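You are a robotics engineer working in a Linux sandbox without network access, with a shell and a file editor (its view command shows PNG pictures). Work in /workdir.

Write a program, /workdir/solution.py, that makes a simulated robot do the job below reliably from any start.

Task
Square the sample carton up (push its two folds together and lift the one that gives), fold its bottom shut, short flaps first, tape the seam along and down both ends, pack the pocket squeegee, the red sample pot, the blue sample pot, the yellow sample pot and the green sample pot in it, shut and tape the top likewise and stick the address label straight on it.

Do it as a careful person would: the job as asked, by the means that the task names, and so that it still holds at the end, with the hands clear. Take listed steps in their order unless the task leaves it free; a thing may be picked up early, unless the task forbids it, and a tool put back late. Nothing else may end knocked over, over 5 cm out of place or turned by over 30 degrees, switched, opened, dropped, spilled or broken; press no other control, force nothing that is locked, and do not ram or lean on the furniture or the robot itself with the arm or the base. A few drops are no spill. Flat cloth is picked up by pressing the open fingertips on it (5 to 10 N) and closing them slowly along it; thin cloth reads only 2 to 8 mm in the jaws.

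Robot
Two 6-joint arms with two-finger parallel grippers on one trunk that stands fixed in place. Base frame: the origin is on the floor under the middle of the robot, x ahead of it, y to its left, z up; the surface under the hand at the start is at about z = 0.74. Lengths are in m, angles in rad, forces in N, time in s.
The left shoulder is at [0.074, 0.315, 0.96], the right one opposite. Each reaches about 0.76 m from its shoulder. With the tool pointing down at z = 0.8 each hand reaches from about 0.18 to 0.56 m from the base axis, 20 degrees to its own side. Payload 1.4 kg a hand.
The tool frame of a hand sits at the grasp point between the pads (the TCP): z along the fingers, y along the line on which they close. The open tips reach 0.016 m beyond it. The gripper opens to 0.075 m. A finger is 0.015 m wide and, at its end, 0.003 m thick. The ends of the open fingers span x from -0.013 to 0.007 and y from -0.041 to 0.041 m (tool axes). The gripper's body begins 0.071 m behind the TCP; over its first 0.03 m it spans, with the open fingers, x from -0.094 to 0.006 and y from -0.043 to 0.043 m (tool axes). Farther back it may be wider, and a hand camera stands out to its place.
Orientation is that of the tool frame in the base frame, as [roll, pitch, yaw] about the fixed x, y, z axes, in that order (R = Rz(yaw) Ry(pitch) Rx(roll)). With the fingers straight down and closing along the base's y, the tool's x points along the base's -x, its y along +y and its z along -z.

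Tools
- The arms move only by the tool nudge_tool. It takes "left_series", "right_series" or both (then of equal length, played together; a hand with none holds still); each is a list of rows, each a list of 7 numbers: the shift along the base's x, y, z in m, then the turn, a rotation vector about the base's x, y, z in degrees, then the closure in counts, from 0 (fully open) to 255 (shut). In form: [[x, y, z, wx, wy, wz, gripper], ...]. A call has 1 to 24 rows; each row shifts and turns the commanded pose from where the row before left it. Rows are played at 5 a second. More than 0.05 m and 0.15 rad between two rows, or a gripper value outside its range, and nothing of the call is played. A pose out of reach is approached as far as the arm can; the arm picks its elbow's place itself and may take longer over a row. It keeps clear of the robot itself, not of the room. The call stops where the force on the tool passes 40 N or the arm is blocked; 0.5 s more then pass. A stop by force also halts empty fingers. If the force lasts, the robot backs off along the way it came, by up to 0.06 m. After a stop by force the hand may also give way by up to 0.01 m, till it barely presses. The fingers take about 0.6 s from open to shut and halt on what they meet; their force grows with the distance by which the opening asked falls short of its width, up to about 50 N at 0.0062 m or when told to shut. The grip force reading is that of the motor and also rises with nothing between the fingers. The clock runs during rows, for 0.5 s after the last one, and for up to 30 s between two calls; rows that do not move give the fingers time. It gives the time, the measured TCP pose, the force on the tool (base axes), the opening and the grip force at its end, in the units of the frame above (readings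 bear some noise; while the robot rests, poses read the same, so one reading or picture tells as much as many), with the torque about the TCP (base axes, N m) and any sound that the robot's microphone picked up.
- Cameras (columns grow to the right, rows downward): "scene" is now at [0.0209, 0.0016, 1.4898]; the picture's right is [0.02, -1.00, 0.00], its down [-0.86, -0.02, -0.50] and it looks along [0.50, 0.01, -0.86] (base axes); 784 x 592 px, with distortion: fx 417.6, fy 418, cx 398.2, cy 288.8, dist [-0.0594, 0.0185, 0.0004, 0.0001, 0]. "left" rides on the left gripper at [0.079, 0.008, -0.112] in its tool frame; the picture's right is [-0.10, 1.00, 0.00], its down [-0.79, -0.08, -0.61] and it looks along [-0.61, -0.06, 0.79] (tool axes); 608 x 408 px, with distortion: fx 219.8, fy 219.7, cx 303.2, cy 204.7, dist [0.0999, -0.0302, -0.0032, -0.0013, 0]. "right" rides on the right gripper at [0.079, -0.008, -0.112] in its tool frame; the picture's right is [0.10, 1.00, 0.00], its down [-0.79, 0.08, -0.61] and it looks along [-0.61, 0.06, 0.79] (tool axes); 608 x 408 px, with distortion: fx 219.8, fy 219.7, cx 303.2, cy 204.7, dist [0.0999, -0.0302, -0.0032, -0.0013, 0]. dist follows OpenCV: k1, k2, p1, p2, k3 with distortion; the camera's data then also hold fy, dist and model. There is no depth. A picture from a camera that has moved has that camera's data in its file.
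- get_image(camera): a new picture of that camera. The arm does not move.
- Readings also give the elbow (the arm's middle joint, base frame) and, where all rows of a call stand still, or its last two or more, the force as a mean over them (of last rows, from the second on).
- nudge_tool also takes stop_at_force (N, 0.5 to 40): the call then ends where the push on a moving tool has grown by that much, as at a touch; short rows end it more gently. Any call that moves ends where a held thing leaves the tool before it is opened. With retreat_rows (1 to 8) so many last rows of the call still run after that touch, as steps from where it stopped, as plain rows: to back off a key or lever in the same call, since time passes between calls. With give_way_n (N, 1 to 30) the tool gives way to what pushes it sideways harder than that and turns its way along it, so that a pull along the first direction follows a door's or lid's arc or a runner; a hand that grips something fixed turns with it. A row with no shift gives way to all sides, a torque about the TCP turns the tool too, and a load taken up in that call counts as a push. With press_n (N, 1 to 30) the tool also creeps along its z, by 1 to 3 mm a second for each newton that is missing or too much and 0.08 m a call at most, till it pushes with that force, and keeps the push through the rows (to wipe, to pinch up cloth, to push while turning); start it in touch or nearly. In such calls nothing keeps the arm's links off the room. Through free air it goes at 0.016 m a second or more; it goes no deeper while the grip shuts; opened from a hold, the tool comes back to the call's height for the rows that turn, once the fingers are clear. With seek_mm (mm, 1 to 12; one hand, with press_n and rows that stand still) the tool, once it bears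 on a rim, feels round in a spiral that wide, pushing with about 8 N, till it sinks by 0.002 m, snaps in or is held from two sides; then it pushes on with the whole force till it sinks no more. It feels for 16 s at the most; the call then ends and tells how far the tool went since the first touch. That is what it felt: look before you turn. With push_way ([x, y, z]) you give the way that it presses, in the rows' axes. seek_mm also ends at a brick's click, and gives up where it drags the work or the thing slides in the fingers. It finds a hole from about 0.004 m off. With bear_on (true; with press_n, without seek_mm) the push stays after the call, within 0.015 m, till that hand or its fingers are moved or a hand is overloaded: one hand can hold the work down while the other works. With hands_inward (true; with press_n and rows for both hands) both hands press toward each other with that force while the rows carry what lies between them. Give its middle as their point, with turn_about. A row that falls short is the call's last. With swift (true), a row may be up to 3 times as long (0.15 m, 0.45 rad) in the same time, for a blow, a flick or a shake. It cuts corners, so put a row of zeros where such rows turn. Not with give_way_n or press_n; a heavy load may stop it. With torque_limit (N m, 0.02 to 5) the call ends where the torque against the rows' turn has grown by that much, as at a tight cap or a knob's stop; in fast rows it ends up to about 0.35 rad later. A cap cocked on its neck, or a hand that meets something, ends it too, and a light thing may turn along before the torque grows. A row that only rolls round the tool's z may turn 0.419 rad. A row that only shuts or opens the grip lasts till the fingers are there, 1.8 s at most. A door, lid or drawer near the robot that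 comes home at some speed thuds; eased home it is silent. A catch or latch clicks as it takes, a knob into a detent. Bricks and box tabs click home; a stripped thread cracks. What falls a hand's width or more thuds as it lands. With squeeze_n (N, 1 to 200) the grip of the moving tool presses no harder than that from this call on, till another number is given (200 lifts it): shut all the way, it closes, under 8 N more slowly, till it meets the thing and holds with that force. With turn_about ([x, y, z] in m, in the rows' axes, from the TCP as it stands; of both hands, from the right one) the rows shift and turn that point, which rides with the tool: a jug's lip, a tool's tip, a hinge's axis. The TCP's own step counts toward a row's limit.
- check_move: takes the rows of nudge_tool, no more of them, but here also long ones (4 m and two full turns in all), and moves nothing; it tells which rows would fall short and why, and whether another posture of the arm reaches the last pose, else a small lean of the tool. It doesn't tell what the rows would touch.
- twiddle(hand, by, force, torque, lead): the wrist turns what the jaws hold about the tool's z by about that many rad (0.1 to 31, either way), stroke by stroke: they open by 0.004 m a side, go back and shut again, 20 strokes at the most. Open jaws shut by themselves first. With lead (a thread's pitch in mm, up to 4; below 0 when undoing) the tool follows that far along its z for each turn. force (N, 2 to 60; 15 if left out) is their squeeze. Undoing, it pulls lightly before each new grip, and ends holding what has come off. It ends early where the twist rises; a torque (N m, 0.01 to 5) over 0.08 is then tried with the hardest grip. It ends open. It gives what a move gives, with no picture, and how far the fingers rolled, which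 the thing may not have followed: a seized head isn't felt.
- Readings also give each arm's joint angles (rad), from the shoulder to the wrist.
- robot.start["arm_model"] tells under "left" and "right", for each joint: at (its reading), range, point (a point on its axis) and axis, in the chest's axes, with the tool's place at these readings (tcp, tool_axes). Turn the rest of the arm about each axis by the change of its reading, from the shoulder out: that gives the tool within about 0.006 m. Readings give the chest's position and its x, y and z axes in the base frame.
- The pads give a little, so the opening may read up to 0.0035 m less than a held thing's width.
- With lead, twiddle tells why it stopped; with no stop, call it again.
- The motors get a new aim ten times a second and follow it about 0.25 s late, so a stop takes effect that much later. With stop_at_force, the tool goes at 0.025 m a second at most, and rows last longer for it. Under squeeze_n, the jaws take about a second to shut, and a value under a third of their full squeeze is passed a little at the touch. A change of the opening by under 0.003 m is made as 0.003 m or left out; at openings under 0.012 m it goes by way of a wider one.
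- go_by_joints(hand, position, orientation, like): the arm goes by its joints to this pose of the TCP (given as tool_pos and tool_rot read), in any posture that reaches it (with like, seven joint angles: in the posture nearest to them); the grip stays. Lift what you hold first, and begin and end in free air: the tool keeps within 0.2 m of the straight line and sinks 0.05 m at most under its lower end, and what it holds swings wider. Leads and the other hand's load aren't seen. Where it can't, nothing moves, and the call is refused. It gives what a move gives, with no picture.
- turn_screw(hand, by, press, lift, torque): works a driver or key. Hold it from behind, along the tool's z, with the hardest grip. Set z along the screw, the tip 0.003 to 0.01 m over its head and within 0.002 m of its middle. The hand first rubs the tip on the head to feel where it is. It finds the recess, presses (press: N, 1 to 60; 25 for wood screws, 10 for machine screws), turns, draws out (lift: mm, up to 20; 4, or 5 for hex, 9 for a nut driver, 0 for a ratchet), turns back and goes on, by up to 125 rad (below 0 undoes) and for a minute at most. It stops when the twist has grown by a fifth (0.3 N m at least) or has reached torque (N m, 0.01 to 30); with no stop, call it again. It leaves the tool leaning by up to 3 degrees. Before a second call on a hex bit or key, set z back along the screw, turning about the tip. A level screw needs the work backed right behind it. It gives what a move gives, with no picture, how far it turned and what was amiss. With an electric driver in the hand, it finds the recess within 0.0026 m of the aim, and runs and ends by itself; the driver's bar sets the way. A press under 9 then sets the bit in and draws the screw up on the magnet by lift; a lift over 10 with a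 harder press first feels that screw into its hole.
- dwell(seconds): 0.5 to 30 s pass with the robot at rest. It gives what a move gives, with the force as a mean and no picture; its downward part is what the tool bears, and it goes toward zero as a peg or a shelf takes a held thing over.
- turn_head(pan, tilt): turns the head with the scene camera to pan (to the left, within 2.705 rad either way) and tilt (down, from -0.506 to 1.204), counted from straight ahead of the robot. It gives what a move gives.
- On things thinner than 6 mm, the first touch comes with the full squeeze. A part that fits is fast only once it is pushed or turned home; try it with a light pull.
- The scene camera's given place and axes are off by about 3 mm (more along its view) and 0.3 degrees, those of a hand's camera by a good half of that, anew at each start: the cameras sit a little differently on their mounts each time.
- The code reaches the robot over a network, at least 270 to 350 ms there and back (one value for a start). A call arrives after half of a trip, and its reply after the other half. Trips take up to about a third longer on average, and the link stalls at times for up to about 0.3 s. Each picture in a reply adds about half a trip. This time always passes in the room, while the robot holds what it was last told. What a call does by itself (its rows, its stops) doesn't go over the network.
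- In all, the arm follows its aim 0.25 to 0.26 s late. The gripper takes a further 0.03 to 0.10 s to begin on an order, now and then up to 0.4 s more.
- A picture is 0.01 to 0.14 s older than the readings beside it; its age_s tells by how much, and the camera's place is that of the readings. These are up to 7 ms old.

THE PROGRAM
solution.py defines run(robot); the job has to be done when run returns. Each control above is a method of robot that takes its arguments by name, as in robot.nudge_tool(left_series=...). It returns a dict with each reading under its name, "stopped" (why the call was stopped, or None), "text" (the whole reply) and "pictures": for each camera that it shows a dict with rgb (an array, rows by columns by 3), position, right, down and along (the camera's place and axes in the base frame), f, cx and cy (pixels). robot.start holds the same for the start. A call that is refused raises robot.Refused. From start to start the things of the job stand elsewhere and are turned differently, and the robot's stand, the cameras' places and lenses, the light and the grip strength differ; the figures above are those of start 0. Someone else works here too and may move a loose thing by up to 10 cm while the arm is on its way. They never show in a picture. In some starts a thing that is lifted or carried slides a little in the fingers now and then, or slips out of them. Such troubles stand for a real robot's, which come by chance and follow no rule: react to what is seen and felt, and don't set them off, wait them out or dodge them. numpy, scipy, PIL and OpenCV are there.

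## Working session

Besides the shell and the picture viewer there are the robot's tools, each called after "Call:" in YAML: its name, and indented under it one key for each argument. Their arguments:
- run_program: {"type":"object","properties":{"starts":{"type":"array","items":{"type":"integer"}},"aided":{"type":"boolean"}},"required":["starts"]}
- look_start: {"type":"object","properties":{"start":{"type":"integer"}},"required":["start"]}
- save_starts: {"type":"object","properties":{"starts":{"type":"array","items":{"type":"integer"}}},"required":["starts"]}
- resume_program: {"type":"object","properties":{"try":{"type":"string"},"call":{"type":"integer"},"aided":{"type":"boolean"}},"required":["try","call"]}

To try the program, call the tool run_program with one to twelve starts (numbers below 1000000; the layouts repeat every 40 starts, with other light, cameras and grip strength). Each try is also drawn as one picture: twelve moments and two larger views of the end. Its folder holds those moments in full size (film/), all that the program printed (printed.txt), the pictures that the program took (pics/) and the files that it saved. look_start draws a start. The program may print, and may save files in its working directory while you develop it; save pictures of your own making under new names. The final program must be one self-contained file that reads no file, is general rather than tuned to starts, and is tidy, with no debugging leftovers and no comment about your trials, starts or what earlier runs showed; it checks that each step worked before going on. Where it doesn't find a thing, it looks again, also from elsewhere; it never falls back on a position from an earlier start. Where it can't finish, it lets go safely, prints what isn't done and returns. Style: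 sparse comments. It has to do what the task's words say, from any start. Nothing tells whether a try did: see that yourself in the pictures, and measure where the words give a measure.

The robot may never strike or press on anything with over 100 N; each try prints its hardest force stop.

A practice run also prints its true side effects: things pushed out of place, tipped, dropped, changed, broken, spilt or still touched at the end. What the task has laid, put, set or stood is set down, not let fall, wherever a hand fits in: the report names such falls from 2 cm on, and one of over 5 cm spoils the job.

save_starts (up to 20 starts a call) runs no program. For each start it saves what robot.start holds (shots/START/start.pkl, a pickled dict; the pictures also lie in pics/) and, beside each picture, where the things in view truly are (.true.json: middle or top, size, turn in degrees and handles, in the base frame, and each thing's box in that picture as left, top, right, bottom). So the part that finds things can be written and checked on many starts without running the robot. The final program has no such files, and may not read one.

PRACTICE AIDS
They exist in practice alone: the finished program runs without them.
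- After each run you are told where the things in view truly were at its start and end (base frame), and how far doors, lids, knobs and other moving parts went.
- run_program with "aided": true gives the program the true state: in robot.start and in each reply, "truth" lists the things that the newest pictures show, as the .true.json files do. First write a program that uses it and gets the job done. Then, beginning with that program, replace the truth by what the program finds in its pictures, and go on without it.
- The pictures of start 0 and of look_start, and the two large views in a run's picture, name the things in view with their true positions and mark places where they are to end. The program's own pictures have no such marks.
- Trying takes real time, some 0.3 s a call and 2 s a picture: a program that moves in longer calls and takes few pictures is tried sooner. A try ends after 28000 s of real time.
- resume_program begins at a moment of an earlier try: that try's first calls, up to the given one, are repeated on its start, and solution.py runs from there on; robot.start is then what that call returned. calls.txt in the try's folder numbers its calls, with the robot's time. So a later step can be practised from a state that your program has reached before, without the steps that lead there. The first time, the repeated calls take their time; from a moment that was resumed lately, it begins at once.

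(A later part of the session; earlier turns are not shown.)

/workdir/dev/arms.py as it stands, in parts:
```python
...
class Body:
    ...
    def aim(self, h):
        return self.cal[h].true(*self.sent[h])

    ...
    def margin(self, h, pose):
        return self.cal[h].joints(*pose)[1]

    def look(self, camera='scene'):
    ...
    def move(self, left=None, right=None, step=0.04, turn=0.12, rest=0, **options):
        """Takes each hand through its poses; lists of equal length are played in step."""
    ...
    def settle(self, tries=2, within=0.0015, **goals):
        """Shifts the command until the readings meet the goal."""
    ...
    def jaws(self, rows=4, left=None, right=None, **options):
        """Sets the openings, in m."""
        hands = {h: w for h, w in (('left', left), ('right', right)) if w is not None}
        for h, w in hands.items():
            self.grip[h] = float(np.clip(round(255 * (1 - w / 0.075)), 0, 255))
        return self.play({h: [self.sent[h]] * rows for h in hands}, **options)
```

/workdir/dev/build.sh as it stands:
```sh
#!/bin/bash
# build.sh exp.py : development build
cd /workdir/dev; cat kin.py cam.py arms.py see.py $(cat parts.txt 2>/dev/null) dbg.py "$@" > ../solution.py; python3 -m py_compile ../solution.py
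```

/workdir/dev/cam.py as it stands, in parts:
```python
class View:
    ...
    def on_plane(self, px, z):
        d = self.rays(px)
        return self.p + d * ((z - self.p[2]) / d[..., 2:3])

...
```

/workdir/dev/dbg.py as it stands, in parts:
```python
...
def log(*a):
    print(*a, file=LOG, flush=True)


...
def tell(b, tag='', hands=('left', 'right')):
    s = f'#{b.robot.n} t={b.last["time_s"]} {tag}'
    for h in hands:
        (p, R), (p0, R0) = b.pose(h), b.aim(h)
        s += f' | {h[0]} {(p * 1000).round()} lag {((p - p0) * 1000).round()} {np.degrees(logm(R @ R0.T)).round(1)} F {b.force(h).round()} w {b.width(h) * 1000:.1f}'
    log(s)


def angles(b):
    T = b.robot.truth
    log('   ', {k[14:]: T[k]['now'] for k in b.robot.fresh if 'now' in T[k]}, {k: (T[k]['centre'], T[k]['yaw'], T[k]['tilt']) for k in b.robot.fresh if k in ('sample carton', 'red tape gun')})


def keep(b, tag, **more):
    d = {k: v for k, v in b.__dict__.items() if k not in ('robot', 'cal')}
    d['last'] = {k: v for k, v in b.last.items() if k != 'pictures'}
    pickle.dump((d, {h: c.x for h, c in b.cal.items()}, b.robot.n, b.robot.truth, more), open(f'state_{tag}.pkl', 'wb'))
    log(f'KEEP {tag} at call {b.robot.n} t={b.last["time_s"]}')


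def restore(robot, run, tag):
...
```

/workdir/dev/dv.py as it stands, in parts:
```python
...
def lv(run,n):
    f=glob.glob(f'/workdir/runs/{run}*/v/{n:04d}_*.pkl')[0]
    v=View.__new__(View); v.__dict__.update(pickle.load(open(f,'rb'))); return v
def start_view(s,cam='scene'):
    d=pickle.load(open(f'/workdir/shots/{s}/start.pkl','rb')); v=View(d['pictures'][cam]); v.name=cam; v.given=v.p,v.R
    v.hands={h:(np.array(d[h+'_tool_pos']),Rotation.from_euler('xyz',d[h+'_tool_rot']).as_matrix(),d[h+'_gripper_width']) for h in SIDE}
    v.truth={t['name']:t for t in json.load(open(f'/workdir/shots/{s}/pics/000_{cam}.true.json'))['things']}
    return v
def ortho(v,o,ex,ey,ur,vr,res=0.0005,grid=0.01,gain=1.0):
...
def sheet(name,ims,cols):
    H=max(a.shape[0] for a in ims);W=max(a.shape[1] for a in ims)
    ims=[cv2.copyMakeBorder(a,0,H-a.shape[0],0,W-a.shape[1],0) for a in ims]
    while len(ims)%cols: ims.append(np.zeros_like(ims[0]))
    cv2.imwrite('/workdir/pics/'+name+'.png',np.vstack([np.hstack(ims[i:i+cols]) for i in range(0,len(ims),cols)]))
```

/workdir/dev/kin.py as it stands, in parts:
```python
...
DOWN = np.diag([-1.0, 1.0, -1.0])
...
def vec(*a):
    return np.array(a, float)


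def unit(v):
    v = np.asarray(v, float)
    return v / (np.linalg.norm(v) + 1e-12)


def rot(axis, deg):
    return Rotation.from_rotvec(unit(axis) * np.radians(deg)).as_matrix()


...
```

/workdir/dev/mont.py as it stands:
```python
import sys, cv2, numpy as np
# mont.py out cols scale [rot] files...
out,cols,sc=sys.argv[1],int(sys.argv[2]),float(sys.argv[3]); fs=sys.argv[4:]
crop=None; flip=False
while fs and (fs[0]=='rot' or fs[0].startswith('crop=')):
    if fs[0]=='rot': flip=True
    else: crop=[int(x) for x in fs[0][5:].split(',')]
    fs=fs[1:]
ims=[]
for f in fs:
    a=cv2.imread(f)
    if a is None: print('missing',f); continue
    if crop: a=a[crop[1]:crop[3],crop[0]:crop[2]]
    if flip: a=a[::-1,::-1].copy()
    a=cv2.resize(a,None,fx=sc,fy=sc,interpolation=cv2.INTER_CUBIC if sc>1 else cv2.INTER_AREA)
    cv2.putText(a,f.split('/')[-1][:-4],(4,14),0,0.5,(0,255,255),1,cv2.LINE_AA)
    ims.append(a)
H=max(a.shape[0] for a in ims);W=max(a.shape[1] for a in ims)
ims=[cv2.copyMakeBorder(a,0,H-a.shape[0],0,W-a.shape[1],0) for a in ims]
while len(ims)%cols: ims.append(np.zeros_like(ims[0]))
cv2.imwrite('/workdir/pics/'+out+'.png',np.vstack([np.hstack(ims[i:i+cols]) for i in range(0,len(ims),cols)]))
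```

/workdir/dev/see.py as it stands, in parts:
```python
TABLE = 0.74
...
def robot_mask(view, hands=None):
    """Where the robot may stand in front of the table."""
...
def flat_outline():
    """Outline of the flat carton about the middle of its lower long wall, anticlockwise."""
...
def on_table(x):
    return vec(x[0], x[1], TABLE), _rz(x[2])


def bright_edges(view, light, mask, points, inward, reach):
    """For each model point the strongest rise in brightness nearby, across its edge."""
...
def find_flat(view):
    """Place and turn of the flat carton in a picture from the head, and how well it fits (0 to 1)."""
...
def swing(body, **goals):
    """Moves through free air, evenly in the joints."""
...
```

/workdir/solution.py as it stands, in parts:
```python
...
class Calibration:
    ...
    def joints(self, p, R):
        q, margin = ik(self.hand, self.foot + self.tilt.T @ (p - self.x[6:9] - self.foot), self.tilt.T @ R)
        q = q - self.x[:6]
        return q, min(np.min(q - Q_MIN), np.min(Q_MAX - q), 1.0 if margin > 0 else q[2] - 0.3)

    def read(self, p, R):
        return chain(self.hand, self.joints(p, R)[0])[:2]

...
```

View /workdir/pics/a.png

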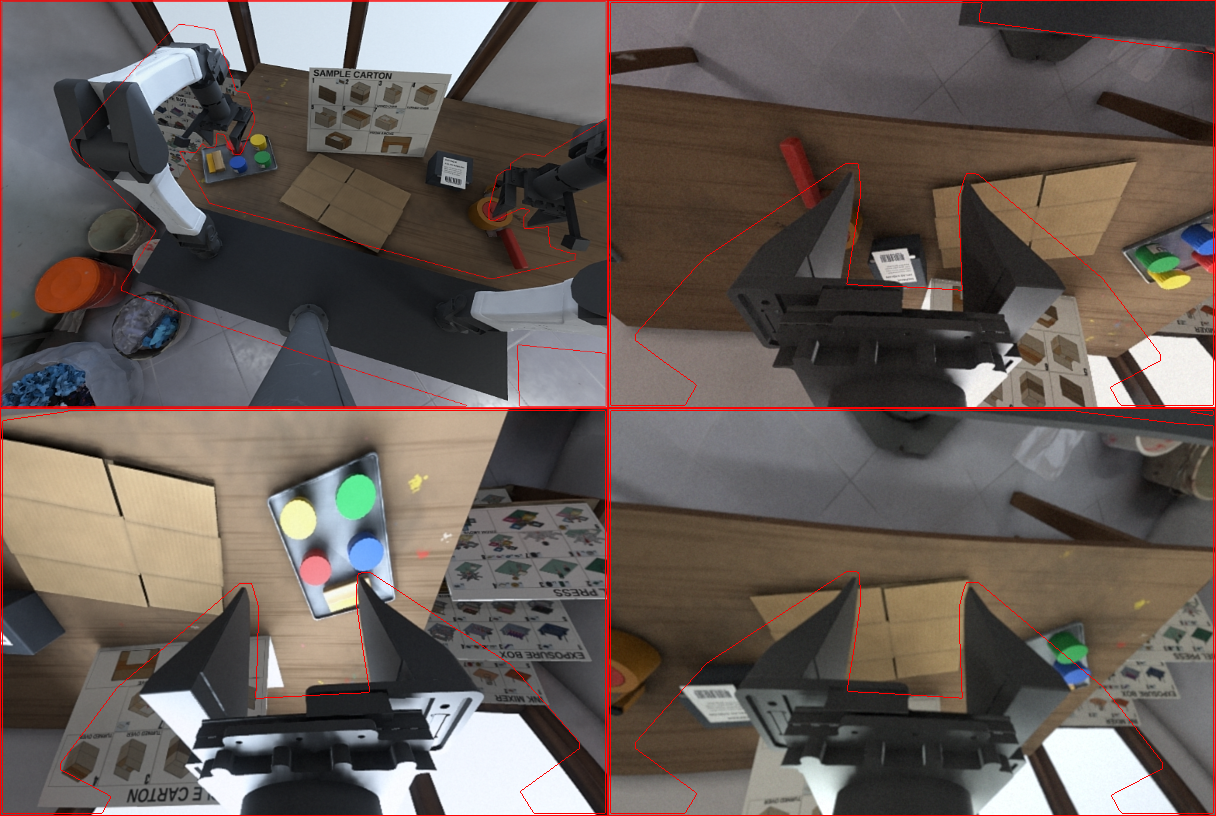

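Call:
run_program:
  starts: [16,5]
  aided: true

```text
start 16: the program ran to its end; ended at 77 s after 31 calls; force stops 0; side effects: none; picture: runs/006_start16/film.png
truly, at the start (base frame, m): sample carton middle [0.407, -0.03, 0.742], turned -85.0 degrees; pocket squeegee middle [0.456, 0.258, 0.755], turned 105.0 degrees; sample carton inside top [0.363, -0.034, 0.818], turned -85.0 degrees; red sample pot middle [0.387, 0.2, 0.765], turned 90.0 degrees; blue sample pot middle [0.37, 0.285, 0.765], turned 99.0 degrees; yellow sample pot middle [0.304, 0.183, 0.765], turned 108.0 degrees; green sample pot middle [0.287, 0.268, 0.765], turned 117.0 degrees; address label middle [0.483, -0.394, 0.815], turned -91.0 degrees; sample carton front bottom flap middle [0.319, -0.038, 0.742], turned to 0.0 degrees (shut 90.0, open 0.0); sample carton left bottom flap middle [0.32, -0.007, 0.748], turned to 0.0 degrees (shut 90.0, open 0.0); sample carton back bottom flap middle [0.331, -0.187, 0.751], turned to 0.0 degrees (shut 90.0, open 0.0); goods tray middle [0.379, 0.243, 0.746], turned 102.0 degrees; sample carton left wall middle [0.405, 0.0, 0.748], turned to 2.0 degrees (shut 90.0, open 0.0); sample carton back wall middle [0.419, -0.18, 0.751], turned to 178.0 degrees (shut 90.0, open 0.0); sample carton left top flap middle [0.49, 0.006, 0.748], turned to 0.0 degrees (shut 90.0, open 0.0); sample carton front top flap middle [0.496, -0.023, 0.742], turned to 0.0 degrees (shut 90.0, open 0.0)
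truly, at the end (base frame, m): sample carton middle [0.407, -0.03, 0.742], turned -85.0 degrees; pocket squeegee middle [0.456, 0.258, 0.755], turned 105.0 degrees; sample carton inside top [0.363, -0.034, 0.818], turned -85.0 degrees; red sample pot middle [0.387, 0.2, 0.765], turned 90.0 degrees; blue sample pot middle [0.37, 0.285, 0.765], turned 99.0 degrees; yellow sample pot middle [0.304, 0.183, 0.765], turned 108.0 degrees; green sample pot middle [0.287, 0.268, 0.765], turned 117.0 degrees; address label middle [0.483, -0.394, 0.815], turned -91.0 degrees; red tape gun middle [0.407, -0.555, 0.769], turned 7.0 degrees; label feeder middle [0.509, -0.394, 0.777], turned -91.0 degrees; goods tray middle [0.379, 0.243, 0.746], turned 102.0 degrees; sample carton back bottom flap middle [0.331, -0.187, 0.751], turned to 0.0 degrees (shut 90.0, open 0.0); sample carton right wall middle [0.422, -0.21, 0.744], turned to 2.0 degrees (shut 90.0, open 0.0); sample carton back wall middle [0.419, -0.18, 0.751], turned to 178.0 degrees (shut 90.0, open 0.0)
truly, parts that move: sample carton front bottom flap turns from 90 (shut) to 0 (open) degrees: 0 at the start, 0 to 0 on the way, 0 at the end; sample carton left bottom flap turns from 90 (shut) to 0 (open) degrees: 0 at the start, 0 to 0 on the way, 0 at the end; sample carton back bottom flap turns from 90 (shut) to 0 (open) degrees: 0 at the start, 0 to 0 on the way, 0 at the end; sample carton left wall turns from 90 (shut) to 0 (open) degrees: 2 at the start, 2 to 2 on the way, 2 at the end; sample carton back wall turns from 90 (shut) to 0 (open) degrees: 178 at the start, 178 to 178 on the way, 178 at the end; sample carton left top flap turns from 90 (shut) to 0 (open) degrees: 0 at the start, 0 to 0 on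 the way, 0 at the end; sample carton front top flap turns from 90 (shut) to 0 (open) degrees: 0 at the start, 0 to 0 on the way, 0 at the end; sample carton back top flap turns from 90 (shut) to 0 (open) degrees: 0 at the start, 0 to 0 on the way, 0 at the end

start 5: the program ran to its end; ended at 80 s after 31 calls; force stops 0; side effects: none; picture: runs/006_start5/film.png
truly, at the start (base frame, m): sample carton middle [0.49, 0.011, 0.742], turned -81.0 degrees; pocket squeegee middle [0.65, 0.386, 0.755], turned 128.0 degrees; sample carton inside top [0.446, 0.004, 0.818], turned -81.0 degrees; red sample pot middle [0.609, 0.306, 0.765], turned 113.0 degrees; blue sample pot middle [0.56, 0.377, 0.765], turned 122.0 degrees; yellow sample pot middle [0.539, 0.258, 0.765], turned 131.0 degrees; green sample pot middle [0.49, 0.328, 0.765], turned 140.0 degrees; address label middle [0.602, -0.334, 0.815], turned -89.0 degrees; sample carton left bottom flap middle [0.402, 0.028, 0.748], turned to 0.0 degrees (shut 90.0, open 0.0); sample carton front bottom flap middle [0.402, -0.003, 0.742], turned to 0.0 degrees (shut 90.0, open 0.0); sample carton back bottom flap middle [0.425, -0.151, 0.751], turned to 0.0 degrees (shut 90.0, open 0.0); sample carton left wall middle [0.485, 0.041, 0.748], turned to 2.0 degrees (shut 90.0, open 0.0); sample carton back wall middle [0.513, -0.137, 0.751], turned to 178.0 degrees (shut 90.0, open 0.0); sample carton left top flap middle [0.569, 0.053, 0.748], turned to 0.0 degrees (shut 90.0, open 0.0); sample carton front top flap middle [0.578, 0.024, 0.742], turned to 0.0 degrees (shut 90.0, open 0.0); sample carton back top flap middle [0.601, -0.124, 0.751], turned to 0.0 degrees (shut 90.0, open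 0.0)
truly, at the end (base frame, m): pocket squeegee middle [0.65, 0.386, 0.755], turned 128.0 degrees; sample carton inside top [0.446, 0.004, 0.818], turned -81.0 degrees; red sample pot middle [0.609, 0.306, 0.765], turned 113.0 degrees; blue sample pot middle [0.56, 0.377, 0.765], turned 122.0 degrees; yellow sample pot middle [0.539, 0.258, 0.765], turned 131.0 degrees; green sample pot middle [0.49, 0.328, 0.765], turned 140.0 degrees; address label middle [0.602, -0.334, 0.815], turned -89.0 degrees; red tape gun middle [0.503, -0.519, 0.769], turned 11.0 degrees; goods tray middle [0.585, 0.341, 0.746], turned 125.0 degrees
truly, parts that move: sample carton left bottom flap turns from 90 (shut) to 0 (open) degrees: 0 at the start, 0 to 0 on the way, 0 at the end; sample carton front bottom flap turns from 90 (shut) to 0 (open) degrees: 0 at the start, 0 to 0 on the way, 0 at the end; sample carton back bottom flap turns from 90 (shut) to 0 (open) degrees: 0 at the start, 0 to 0 on the way, 0 at the end; sample carton left wall turns from 90 (shut) to 0 (open) degrees: 2 at the start, 2 to 2 on the way, 2 at the end; sample carton back wall turns from 90 (shut) to 0 (open) degrees: 178 at the start, 178 to 178 on the way, 178 at the end; sample carton left top flap turns from 90 (shut) to 0 (open) degrees: 0 at the start, 0 to 0 on the way, 0 at the end; sample carton front top flap turns from 90 (shut) to 0 (open) degrees: 0 at the start, 0 to 0 on the way, 0 at the end; sample carton back top flap turns from 90 (shut) to 0 (open) degrees: 0 at the start, 0 to 0 on the way, 0 at the end
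```

```bash
cd /workdir/dev; cat ../runs/006_start16/log.txt ../runs/006_start5/log.txt | cut -c1-260
cat >> dbg.py <<'E'


def eye_pose(b, h, target, eye, axis=(-0.3, 0, 1)):
    """Hand pose whose camera stands at eye and sees target; the roll with the best margin."""
    a, d, best = unit(axis), unit(target - eye), None
    R0 = Rotation.align_vectors([d], [a])[0].as_matrix()
    for r in range(0, 360, 10):
        R = rot(d, r) @ R0
        pose = eye - R @ vec(0.079, 0, -0.112), R
        m = min(b.margin(h, pose), 0.5) + pose[0][2] * 0.5
        if best is None or m > best[0]:
            best = m, pose
    log('eye pose margin', round(b.margin(h, best[1]), 2), best[1][0])
    return best[1]
E
cat > e4.py <<'E'


def run(robot):
    b, m = restore(robot, '006_start16', 'cal')
    g = b.robot.truth['red tape gun']
    G = rot(Z, g['yaw']); o = vec(*g['centre'])
    R = G @ DOWN
    p = o + G @ vec(-0.065, -0.017, -0.004)
    swing(b, right=(p + 0.12 * Z, R))
    b.look('right')
    b.jaws(right=0.06)
    b.move(right=(p + 0.05 * Z, R)); b.settle(right=(p + 0.05 * Z, R))
    b.look('right')
    b.move(right=(p + b.aim('right')[0] - b.pose('right')[0], R), step=0.02)
    tell(b, 'down')
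    b.jaws(right=0)
    tell(b, 'shut'); log(b.last['right_finger_force'])
    b.look('right')
    b.move(right=(p + 0.12 * Z, R), step=0.02, rest=3)
    tell(b, 'up'); log(b.last['right_moment'])
    b.look('right'); angles(b)
    b.look(); angles(b)
    R1 = rot(Z, 70) @ DOWN
    p1 = vec(0.32, -0.2, 0.83)
    b.move(right=[(p + 0.17 * Z, R), (p1 + 0.1 * Z, R1), (p1, R1)], rest=3)
    tell(b, 'there')
    b.look('right'); angles(b)
    b.look(); angles(b)
    keep(b, 'held')
    nose = p1 + rot(Z, 70) @ vec(0.195, -0.02, 0)
    for eye in (nose + vec(-0.02, 0.03, 0.2), nose + vec(-0.09, 0.09, 0.14), nose + vec(-0.15, 0.08, 0.1), nose + vec(0.02, 0.18, 0.1)):
        swing(b, left=eye_pose(b, 'left', nose, eye))
        b.look('left'); angles(b)
E
./build.sh e4.py
```

```text
[ 0.3971 -0.032  -1.4904] -85.3917931932227 {'name': 'sample carton', 'centre': [0.407, -0.03, 0.742], 'size': [0.21, 0.101, 0.004], 'yaw': -85.0, 'tilt': 0, 'foot_top_z': [0.74, 0.743]} 4.776884394
head [-0.264   1.4526  7.4684] [-0.1441 -0.0857 -0.0259]
left [0.1 0.6 0.3 2.5 0.3 0.3] [ 0.8 -0.9 -0.7] [ 0.1 -0.5 -0. ] [-1.4  0.6  3.6] [-0.2  0.  -0. ]
right [-0.2  0.2  0.1  1.3 -1.2 -0. ] [-4.8 -2.9 -2. ] [-0.2 -0.4 -0.1] [ 0.2  1.1 -1.4] [-0.2  0.  -0. ]
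KEEP cal at call 31 t=76.5
[ 0.4876  0.0151 -1.4151] -81.08188935396132 {'name': 'sample carton', 'centre': [0.49, 0.011, 0.742], 'size': [0.21, 0.101, 0.004], 'yaw': -81.0, 'tilt': 0, 'foot_top_z': [0.74, 0.743]} 5.765333862
head [-0.1978  1.4855  8.6422] [-0.2647 -0.0125 -0.0716]
left [-0.3  0.5  0.9  3.1 -0.   0.7] [10.8  2.8  0.6] [-0.1 -0.6  0.1] [ 0.3 -0.1  3.6] [ 0.2  0.1 -0. ]
right [-0.4  0.2  0.1 -4.1 -3.9 -0. ] [-17.9  -5.2   4.2] [-0.4 -0.3 -0.1] [ 0.8 -0.2  0.5] [-0.1  0.1  0. ]
KEEP cal at call 31 t=79.8
```

Call:
resume_program:
  try: "006_start16"
  call: 31
  aided: true

```text
start 16: the program ran to its end; ended at 114 s after 22 calls; force stops 0; side effects: parcel gun is still touched; picture: runs/007_start16/film.png
truly, at the start (base frame, m): sample carton middle [0.407, -0.03, 0.742], turned -85.0 degrees; pocket squeegee middle [0.456, 0.258, 0.755], turned 105.0 degrees; sample carton inside top [0.363, -0.034, 0.818], turned -85.0 degrees; red sample pot middle [0.387, 0.2, 0.765], turned 90.0 degrees; blue sample pot middle [0.37, 0.285, 0.765], turned 99.0 degrees; yellow sample pot middle [0.304, 0.183, 0.765], turned 108.0 degrees; green sample pot middle [0.287, 0.268, 0.765], turned 117.0 degrees; address label middle [0.483, -0.394, 0.815], turned -91.0 degrees; sample carton front bottom flap middle [0.319, -0.038, 0.742], turned to 0.0 degrees (shut 90.0, open 0.0); sample carton left bottom flap middle [0.32, -0.007, 0.748], turned to 0.0 degrees (shut 90.0, open 0.0); sample carton back bottom flap middle [0.331, -0.187, 0.751], turned to 0.0 degrees (shut 90.0, open 0.0); goods tray middle [0.379, 0.243, 0.746], turned 102.0 degrees; sample carton left wall middle [0.405, 0.0, 0.748], turned to 2.0 degrees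 (shut 90.0, open 0.0); sample carton back wall middle [0.419, -0.18, 0.751], turned to 178.0 degrees (shut 90.0, open 0.0); sample carton left top flap middle [0.49, 0.006, 0.748], turned to 0.0 degrees (shut 90.0, open 0.0); sample carton front top flap middle [0.496, -0.023, 0.742], turned to 0.0 degrees (shut 90.0, open 0.0)
truly, at the end (base frame, m): pocket squeegee middle [0.456, 0.258, 0.755], turned 105.0 degrees; sample carton inside top [0.363, -0.034, 0.818], turned -85.0 degrees; red sample pot middle [0.387, 0.2, 0.765], turned 90.0 degrees; blue sample pot middle [0.37, 0.285, 0.765], turned 99.0 degrees; yellow sample pot middle [0.304, 0.183, 0.765], turned 108.0 degrees; green sample pot middle [0.287, 0.268, 0.765], turned 117.0 degrees; address label middle [0.483, -0.394, 0.815], turned -91.0 degrees; sample carton back bottom flap middle [0.331, -0.187, 0.751], turned to 0.0 degrees (shut 90.0, open 0.0); red tape gun middle [0.33, -0.142, 0.824], turned 70.0 degrees; sample carton back wall middle [0.419, -0.18, 0.751], turned to 178.0 degrees (shut 90.0, open 0.0); sample carton front bottom flap middle [0.319, -0.038, 0.742], turned to 0.0 degrees (shut 90.0, open 0.0); sample carton left top flap middle [0.49, 0.006, 0.748], turned to 0.0 degrees (shut 90.0, open 0.0); sample carton back top flap middle [0.508, -0.173, 0.751], turned to 0.0 degrees (shut 90.0, open 0.0); sample carton left wall middle [0.405, 0.0, 0.748], turned to 2.0 degrees (shut 90.0, open 0.0); sample carton left bottom flap middle [0.32, -0.007, 0.748], turned to 0.0 degrees (shut 90.0, open 0.0); sample carton front top flap middle [0.496, -0.023, 0.742], turned to 0.0 degrees (shut 90.0, open 0.0)
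truly, parts that move: sample carton front bottom flap turns from 90 (shut) to 0 (open) degrees: 0 at the start, 0 to 0 on the way, 0 at the end; sample carton left bottom flap turns from 90 (shut) to 0 (open) degrees: 0 at the start, 0 to 0 on the way, 0 at the end; sample carton back bottom flap turns from 90 (shut) to 0 (open) degrees: 0 at the start, 0 to 0 on the way, 0 at the end; sample carton left wall turns from 90 (shut) to 0 (open) degrees: 2 at the start, 2 to 2 on the way, 2 at the end; sample carton back wall turns from 90 (shut) to 0 (open) degrees: 178 at the start, 178 to 178 on the way, 178 at the end; sample carton left top flap turns from 90 (shut) to 0 (open) degrees: 0 at the start, 0 to 0 on the way, 0 at the end; sample carton front top flap turns from 90 (shut) to 0 (open) degrees: 0 at the start, 0 to 0 on the way, 0 at the end; sample carton back top flap turns from 90 (shut) to 0 (open) degrees: 0 at the start, 0 to 0 on the way, 0 at the end
```

```bash
cd /workdir/runs/007_start16; cut -c1-300 log.txt; python3 ../../dev/mont.py a 3 1 v/*.jpg
```

```text
#37 t=85.0 down | l [267. 520. 988.] lag [-1.  0. -2.] [-0.1  0.4 -0.4] F [ 1. -0. -1.] w 75.0 | r [ 342. -579.  770.] lag [-1.  1.  5.] [ 0.2 -0.2 -0.1] F [-4.  3.  4.] w 60.0
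#38 t=87.0 shut | l [267. 520. 988.] lag [-1.  0. -2.] [-0.1  0.4 -0.4] F [ 0. -0. -1.] w 75.0 | r [ 343. -580.  769.] lag [-1. -0.  4.] [-0.2 -0.4 -0.2] F [-1.  1.  2.] w 21.7
51.8
#40 t=90.4 up | l [267. 520. 988.] lag [-1.  0. -2.] [-0.1  0.4 -0.4] F [ 0.  0. -1.] w 75.0 | r [ 339. -576.  870.] lag [ -6.   3. -15.] [ 1.3  2.2 -0.2] F [-1.  1. -6.] w 21.7
[-0.12, 0.26, 0.0]
    {'right bottom flap': -0.0, 'right wall': 2.0, 'back bottom flap': 0.0, 'back wall': 178.0, 'back top flap': 0.0} {'sample carton': ([0.407, -0.03, 0.742], -85.0, 0), 'red tape gun': ([0.407, -0.551, 0.867], 6.0, 3)}
    {'right bottom flap': -0.0, 'right wall': 2.0, 'back bottom flap': 0.0, 'back wall': 178.0, 'back top flap': 0.0} {'sample carton': ([0.407, -0.03, 0.742], -85.0, 0), 'red tape gun': ([0.407, -0.551, 0.867], 6.0, 3)}
#43 t=95.9 there | l [267. 520. 988.] lag [-1.  0. -2.] [-0.1  0.4 -0.4] F [ 0. -0. -0.] w 75.0 | r [ 315. -207.  825.] lag [-5. -7. -5.] [-1.5  1.1 -0.1] F [ 1.  1. -3.] w 21.7
    {'back bottom flap': 0.0, 'back wall': 178.0, 'front bottom flap': 0.0, 'back top flap': 0.0, 'left bottom flap': 0.0, 'left wall': 2.0, 'front top flap': 0.0} {'sample carton': ([0.407, -0.03, 0.742], -85.0, 0), 'red tape gun': ([0.33, -0.142, 0.825], 70.0, 2)}
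    {'back bottom flap': 0.0, 'back wall': 178.0, 'front bottom flap': 0.0, 'back top flap': 0.0, 'left bottom flap': 0.0, 'left wall': 2.0, 'front top flap': 0.0} {'sample carton': ([0.407, -0.03, 0.742], -85.0, 0), 'red tape gun': ([0.33, -0.142, 0.825], 70.0, 2)}
KEEP held at call 45 t=95.9
eye pose margin 0.5 [ 0.3674 -0.0434  0.9036]
  #46 nudge_tool None ['left hand out of reach, approached as far as the arm can: row 19 (row 19: the arm would meet the other arm; short by 0.008 m and 0.035 rad)']
    {'back bottom flap': 0.0, 'back wall': 178.0, 'left wall': 2.0, 'left top flap': 0.0, 'front bottom flap': 0.0, 'front top flap': 0.0, 'back top flap': 0.0} {'sample carton': ([0.407, -0.03, 0.742], -85.0, 0), 'red tape gun': ([0.33, -0.142, 0.825], 70.0, 2)}
eye pose margin 0.89 [ 0.4025 -0.0156  0.903 ]
    {'back bottom flap': 0.0, 'back wall': 178.0, 'left top flap': 0.0, 'left wall': 2.0, 'front bottom flap': 0.0, 'front top flap': 0.0, 'back top flap': 0.0} {'sample carton': ([0.407, -0.03, 0.742], -85.0, 0), 'red tape gun': ([0.33, -0.142, 0.824], 70.0, 2)}
eye pose margin 1.0 [ 0.3752 -0.0039  0.9015]
    {'back bottom flap': 0.0, 'back wall': 178.0, 'left wall': 2.0, 'front bottom flap': 0.0, 'left top flap': 0.0, 'back top flap': 0.0, 'front top flap': 0.0, 'left bottom flap': 0.0} {'red tape gun': ([0.33, -0.142, 0.824], 70.0, 2)}
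eye pose margin 0.83 [0.408  0.0227 0.9052]
    {'back bottom flap': 0.0, 'back wall': 178.0, 'front bottom flap': 0.0, 'left top flap': 0.0, 'back top flap': 0.0, 'left wall': 2.0, 'left bottom flap': 0.0, 'front top flap': 0.0} {'red tape gun': ([0.33, -0.142, 0.824], 70.0, 2)}
```

View /workdir/pics/a.png

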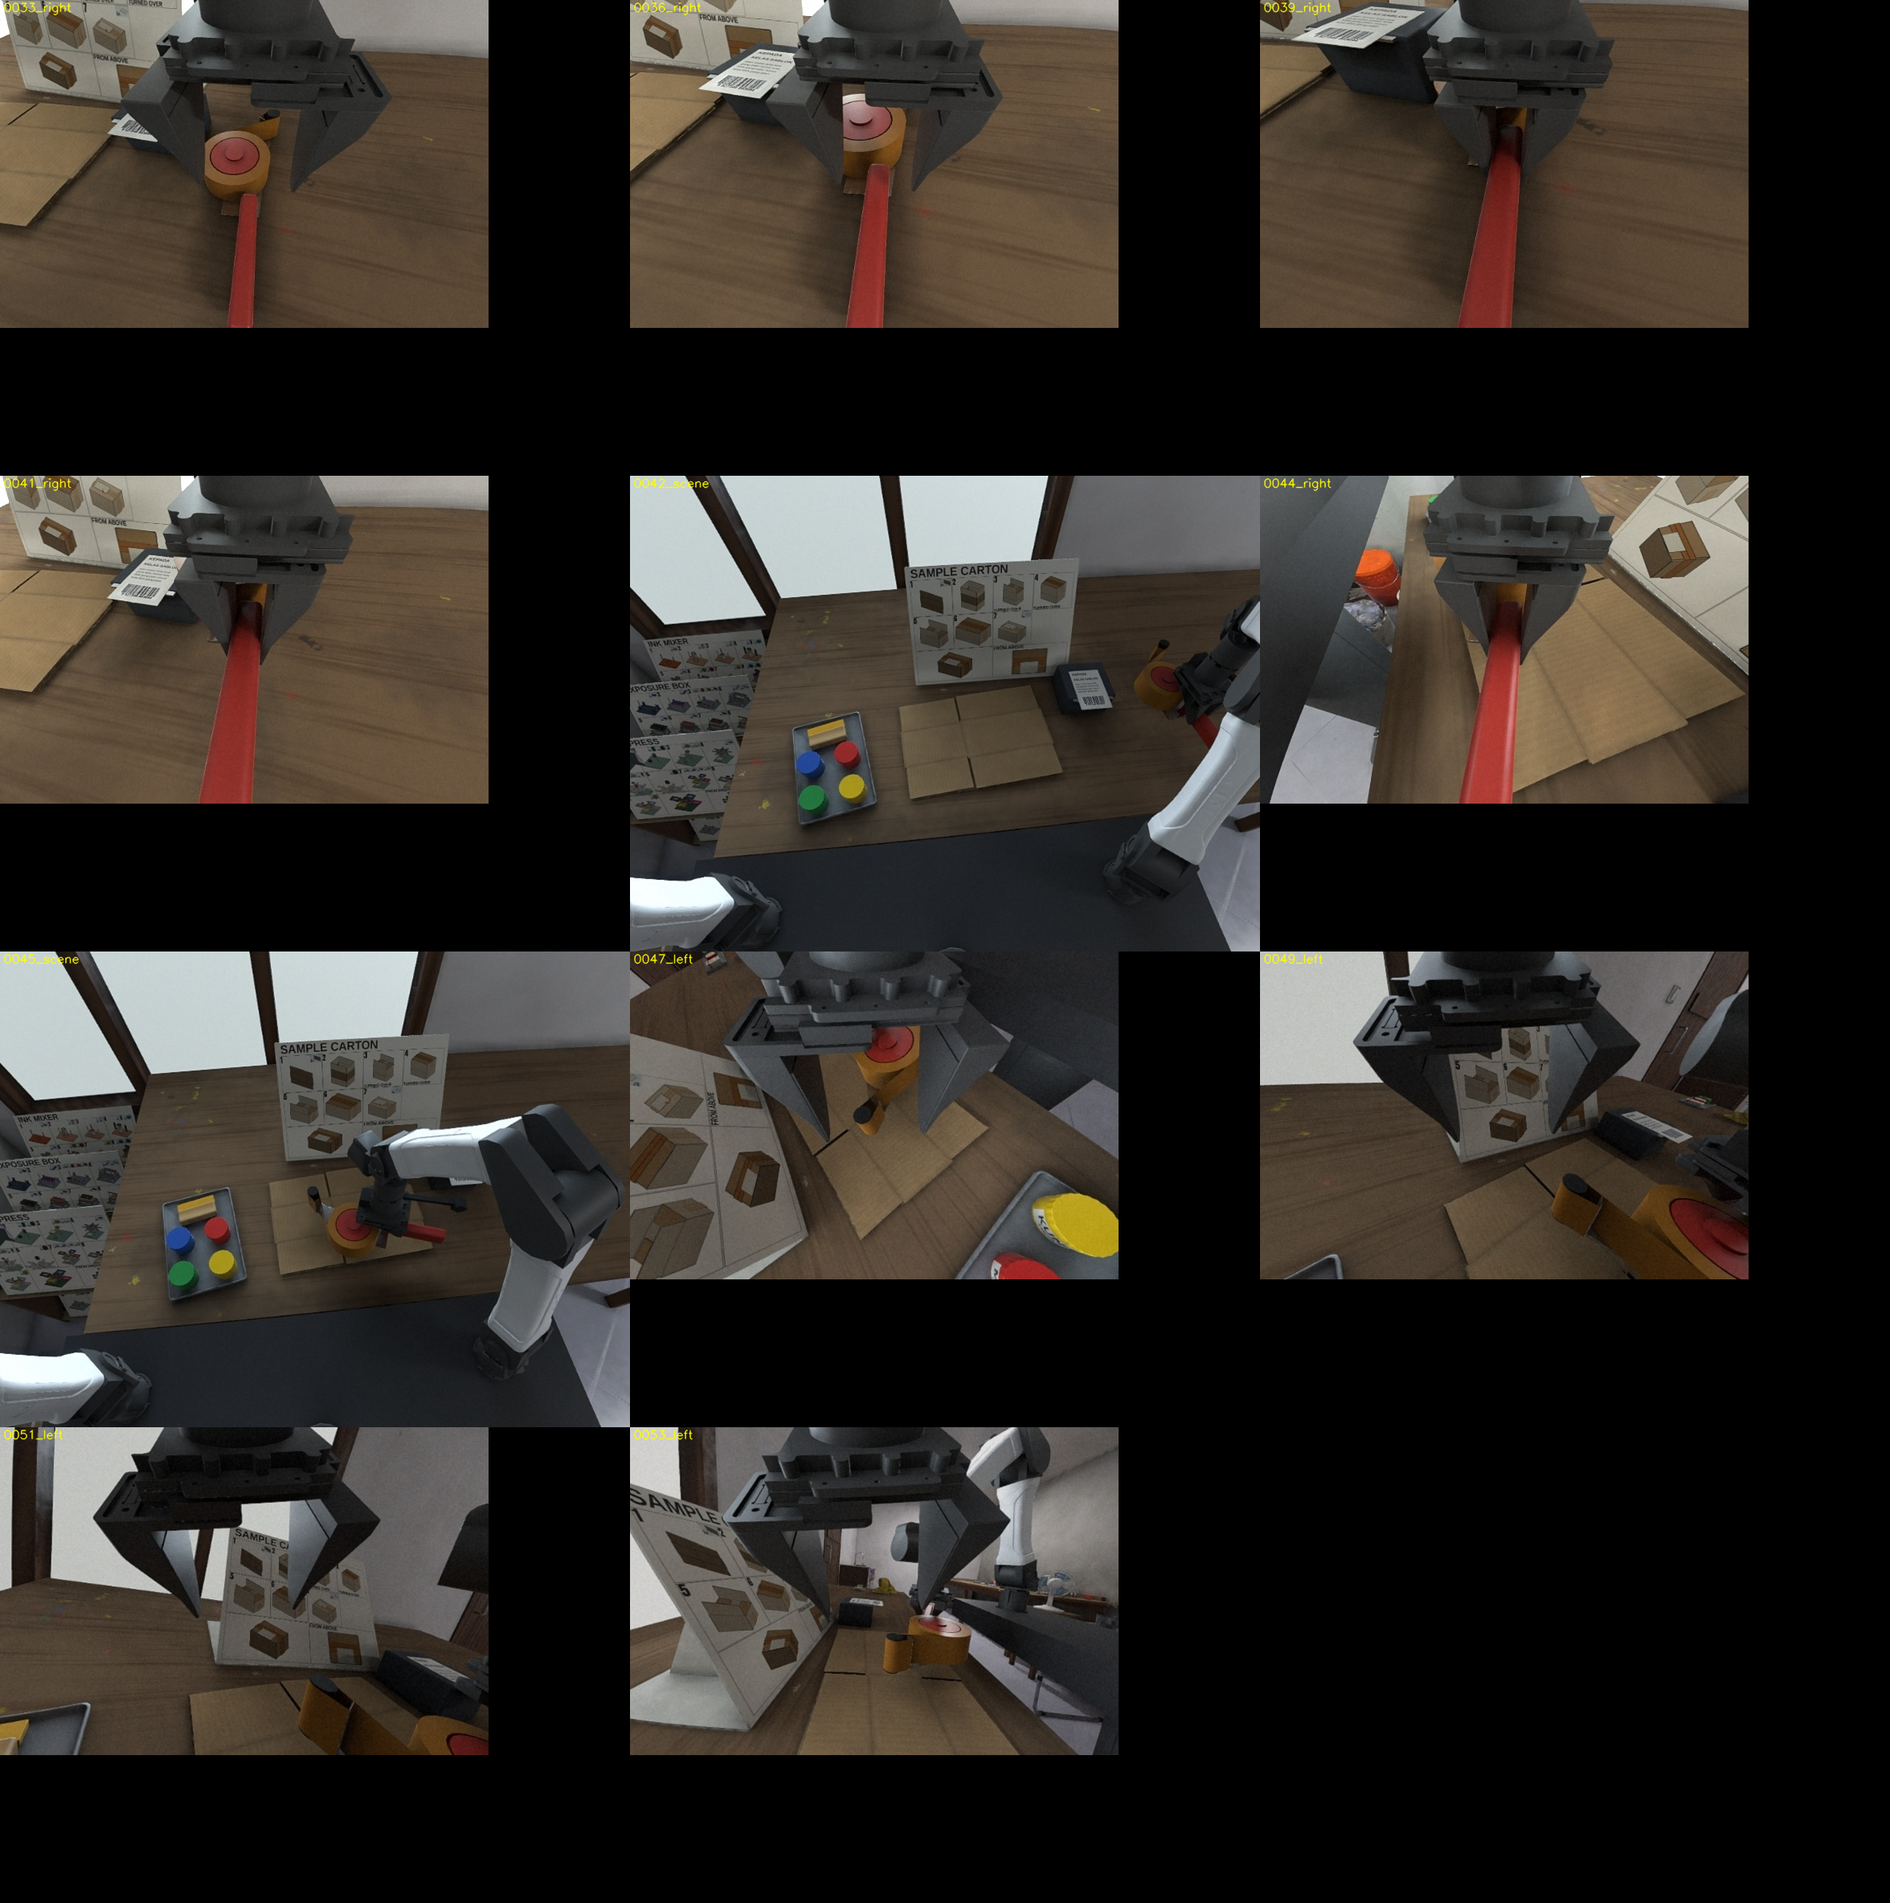

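```bash
cd /workdir/dev; cat > t1.py <<'E'
import dv
from dv import *
pts,tan=flat_outline(); inw=np.cross(Z,tan)
for name,fn in (('log',lambda g:np.log(g+20)),('srgb',lambda g:g/120),('lin',lambda g:(g/255)**2.2*2.5)):
    out=[]
    for s in (1,2,14,18,21,30,31,34,38,24):
        v=start_view(s); x,f=find_flat(v)
        if f<0.7: continue
        light=cv2.GaussianBlur(fn(v.rgb.astype(np.float32).mean(2)),(0,0),0.6); mask=robot_mask(v)
        o,R=on_table(x); t,n,ok,seen=bright_edges(v,light,mask,o+pts@R.T,inw@R.T,3)
        q=np.array([v.on_plane(t[i],TABLE+pts[i,2]) for i in range(len(pts))]); d=(((q-o)@R-pts)*-inw).sum(1)
        g=lambda m: np.median(d[m&ok])*1000
        out.append([g(inw[:,1]>.9)+g(inw[:,1]<-.9),g(inw[:,0]>.9)+g(inw[:,0]<-.9)])
    print(name,np.round(np.array(out).T,1),np.nanmean(out,0))
E
python3 t1.py 2>/dev/null; python3 - <<'E'
from dv import *
ims=[]
for n in (45,47,49):
    v=lv('007',n); p,R,w=v.hands['right']; G=R@DOWN
    ims.append(ortho(v,p+G@vec(0,0,0.028),G[:,0],G[:,1],(0.0,0.24),(-0.07,0.09),0.0004,gain=1.7))
v=lv('007',49); ims.append(cv2.resize((255*(v.rgb[::-1,::-1,::-1][240:400,330:570]/255.)**.55).astype(np.uint8),(600,400),interpolation=cv2.INTER_CUBIC))
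sheet('a',ims,2)
E
```

```text
log [[ 2.7  0.8  3.3 -0.   3.1  0.3  1.3  3.7  3.9]
 [ 2.5 -0.   4.1 -0.   4.1  1.   1.3  5.   4.8]] [2.1222 2.5326]
srgb [[ 1.4 -0.   3.2 -0.   2.8 -0.   0.7  3.4  3.5]
 [ 2.  -0.   3.8 -0.6  3.6  1.   1.3  4.4  4.8]] [1.673  2.2376]
lin [[ 1.4 -0.5  2.1 -1.5  1.9 -0.5 -0.   2.5  2.7]
 [ 1.9 -0.   3.5 -0.6  3.2  1.   1.2  4.1  4.5]] [0.899  2.0837]
```

View /workdir/pics/a.png

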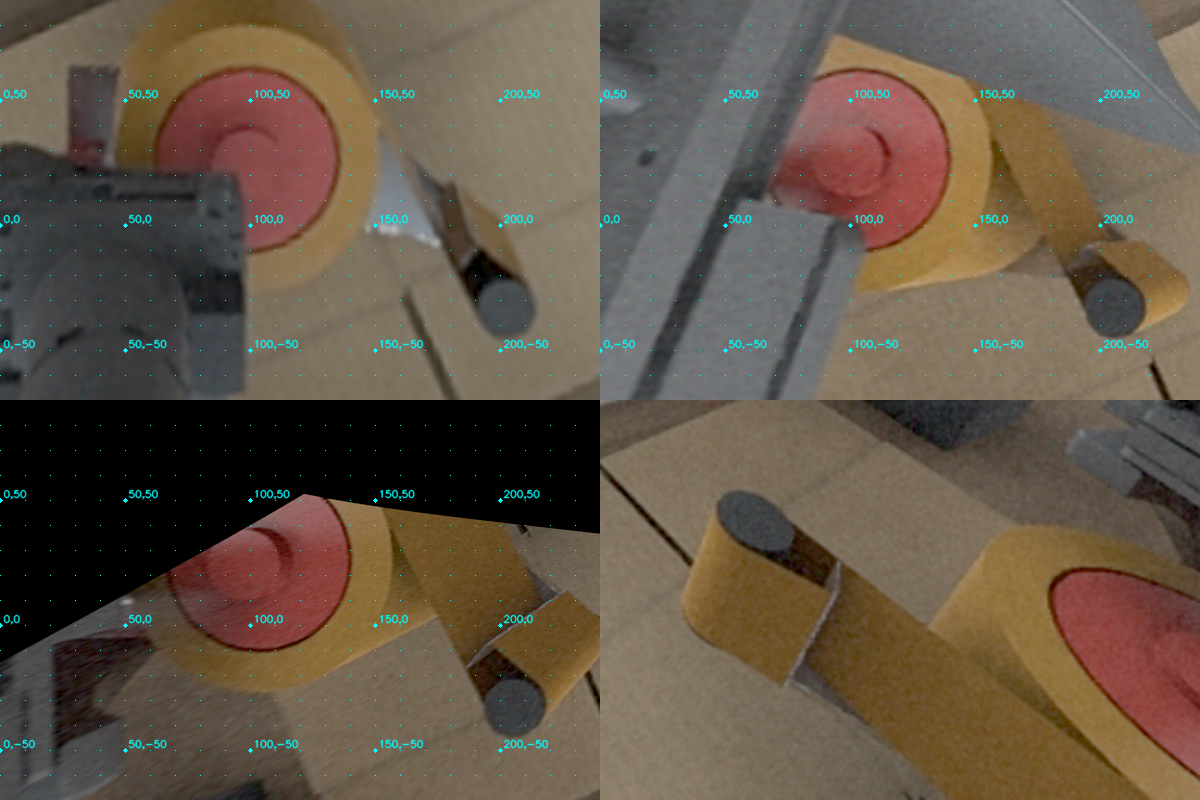

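```bash
cd /workdir/dev
python3 - <<'E'
s=open('mont.py').read()
s=s.replace("    a=cv2.resize(a,None,fx=sc","    if a.shape[1]==784: a=a[130:538,88:696]\n    a=(255*(a/255.)**0.75).astype(np.uint8)\n    a=cv2.resize(a,None,fx=sc")
open('mont.py','w').write(s)
E
cat > e5.py <<'E'


def gun_R(lean, az=0.0):
    """Gun axes: nose down, handle leaning toward the robot by lean degrees."""
    return rot(Z, az) @ rot(Y, -lean) @ np.column_stack([-Z, X, -Y])


def run(robot):
    b, m = restore(robot, '006_start16', 'cal')
    g = b.robot.truth['red tape gun']
    G = rot(Z, g['yaw']); o = vec(*g['centre']) - 0.003 * X
    GR = rot(Y, -30) @ DOWN
    R = G @ GR
    p = o + G @ vec(-0.052, -0.017, -0.004)
    swing(b, right=(p + 0.12 * Z, R))
    b.jaws(right=0.06)
    b.move(right=(p + 0.04 * Z, R)); b.settle(right=(p + 0.04 * Z, R))
    b.move(right=(p, R), step=0.02); b.settle(right=(p, R))
    b.jaws(right=0)
    tell(b, 'shut')
    GP = vec(-0.191, 0.032, -0.004)
    hand = lambda c, G: (c + G @ GP, G @ GR)

    def roller():
        p, R = b.pose('right'); G = R @ GR.T
        return ((p - G @ GP) * 1000).round(), round(np.degrees(np.arctan2(G[0, 0], -G[2, 0])), 1)
    b.move(right=(p + 0.2 * Z, R), step=0.03)
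    c = vec(0.46, -0.09, 0.765)
    log(b.cal['right'].joints(*hand(c + 0.06 * Z, gun_R(20))))
    swing(b, right=hand(c + 0.09 * Z, gun_R(20)))
    L = (vec(0.40, 0.04, 0.775), rot(X, -25) @ rot(Z, -90) @ DOWN)
    swing(b, left=(L[0] + 0.1 * Z, L[1]))
    b.move(left=L)
    b.move(left=(L[0] - 0.025 * Z, L[1]), step=0.01)
    b.move(right=hand(c + 0.02 * Z, gun_R(20))); b.settle(right=hand(c + 0.02 * Z, gun_R(20)))
    tell(b, 'above'); log(roller())
    b.look('left'); b.look(); angles(b)
    keep(b, 'above')
    p0, R0 = b.aim('right')
    b.move(right=(p0 - 0.028 * Z, R0), step=0.01, rest=2)
    tell(b, 'pressed'); log(roller())
    b.look('left')
    for i in range(3):
        p0, R0 = b.aim('right')
        b.move(right=(p0 - 0.04 * X, R0), step=0.01, rest=2)
        tell(b, 'drag'); log(roller())
        b.look('left')
    b.look(); angles(b)
    keep(b, 'laid')
    p0, R0 = b.aim('right')
    b.move(right=(p0 + 0.03 * Z, R0), step=0.01, rest=2)
    tell(b, 'lift'); log(roller())
    b.look('left')
    p0, R0 = b.aim('right')
    b.move(right=(p0 + 0.04 * Z, R0), step=0.01, rest=2)
    tell(b, 'lift'); log(roller())
    b.look('left')
E
./build.sh e5.py
```

```text
(no output)
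```

Call:
resume_program:
  try: "006_start16"
  call: 31
  aided: true

```text
start 16: the program ran to its end; ended at 123 s after 29 calls; force stops 0; side effects: parcel left is still touched; parcel gun is still touched; picture: runs/008_start16/film.png
truly, at the start (base frame, m): sample carton middle [0.407, -0.03, 0.742], turned -85.0 degrees; pocket squeegee middle [0.456, 0.258, 0.755], turned 105.0 degrees; sample carton inside top [0.363, -0.034, 0.818], turned -85.0 degrees; red sample pot middle [0.387, 0.2, 0.765], turned 90.0 degrees; blue sample pot middle [0.37, 0.285, 0.765], turned 99.0 degrees; yellow sample pot middle [0.304, 0.183, 0.765], turned 108.0 degrees; green sample pot middle [0.287, 0.268, 0.765], turned 117.0 degrees; address label middle [0.483, -0.394, 0.815], turned -91.0 degrees; sample carton front bottom flap middle [0.319, -0.038, 0.742], turned to 0.0 degrees (shut 90.0, open 0.0); sample carton left bottom flap middle [0.32, -0.007, 0.748], turned to 0.0 degrees (shut 90.0, open 0.0); sample carton back bottom flap middle [0.331, -0.187, 0.751], turned to 0.0 degrees (shut 90.0, open 0.0); goods tray middle [0.379, 0.243, 0.746], turned 102.0 degrees; sample carton left wall middle [0.405, 0.0, 0.748], turned to 2.0 degrees (shut 90.0, open 0.0); sample carton back wall middle [0.419, -0.18, 0.751], turned to 178.0 degrees (shut 90.0, open 0.0); sample carton left top flap middle [0.49, 0.006, 0.748], turned to 0.0 degrees (shut 90.0, open 0.0); sample carton front top flap middle [0.496, -0.023, 0.742], turned to 0.0 degrees (shut 90.0, open 0.0)
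truly, at the end (base frame, m): sample carton middle [0.407, -0.031, 0.742], turned -85.0 degrees; pocket squeegee middle [0.456, 0.258, 0.755], turned 105.0 degrees; sample carton inside top [0.363, -0.034, 0.818], turned -85.0 degrees; red sample pot middle [0.387, 0.2, 0.765], turned 90.0 degrees; blue sample pot middle [0.37, 0.285, 0.765], turned 99.0 degrees; yellow sample pot middle [0.304, 0.183, 0.765], turned 108.0 degrees; green sample pot middle [0.287, 0.268, 0.765], turned 117.0 degrees; address label middle [0.483, -0.394, 0.815], turned -91.0 degrees; sample carton left wall middle [0.405, -0.001, 0.748], turned to 2.0 degrees (shut 90.0, open 0.0); red tape gun middle [0.346, -0.088, 0.979], turned -1.0 degrees; sample carton left top flap middle [0.49, 0.006, 0.748], turned to 0.0 degrees (shut 90.0, open 0.0); sample carton left bottom flap middle [0.32, -0.008, 0.748], turned to 0.0 degrees (shut 90.0, open 0.0); sample carton front top flap middle [0.496, -0.024, 0.742], turned to 0.0 degrees (shut 90.0, open 0.0); sample carton front bottom flap middle [0.319, -0.038, 0.742], turned to 0.0 degrees (shut 90.0, open 0.0); goods tray middle [0.379, 0.243, 0.746], turned 102.0 degrees; sample carton back wall middle [0.419, -0.18, 0.751], turned to 178.0 degrees (shut 90.0, open 0.0)
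truly, parts that move: sample carton front bottom flap turns from 90 (shut) to 0 (open) degrees: 0 at the start, 0 to 0 on the way, 0 at the end; sample carton left bottom flap turns from 90 (shut) to 0 (open) degrees: 0 at the start, 0 to 0 on the way, 0 at the end; sample carton back bottom flap turns from 90 (shut) to 0 (open) degrees: 0 at the start, 0 to 0 on the way, 0 at the end; sample carton left wall turns from 90 (shut) to 0 (open) degrees: 2 at the start, 2 to 2 on the way, 2 at the end; sample carton back wall turns from 90 (shut) to 0 (open) degrees: 178 at the start, 178 to 178 on the way, 178 at the end; sample carton left top flap turns from 90 (shut) to 0 (open) degrees: 0 at the start, 0 to 0 on the way, 0 at the end; sample carton front top flap turns from 90 (shut) to 0 (open) degrees: 0 at the start, 0 to 0 on the way, 0 at the end; sample carton back top flap turns from 90 (shut) to 0 (open) degrees: 0 at the start, 0 to 0 on the way, 0 at the end
```

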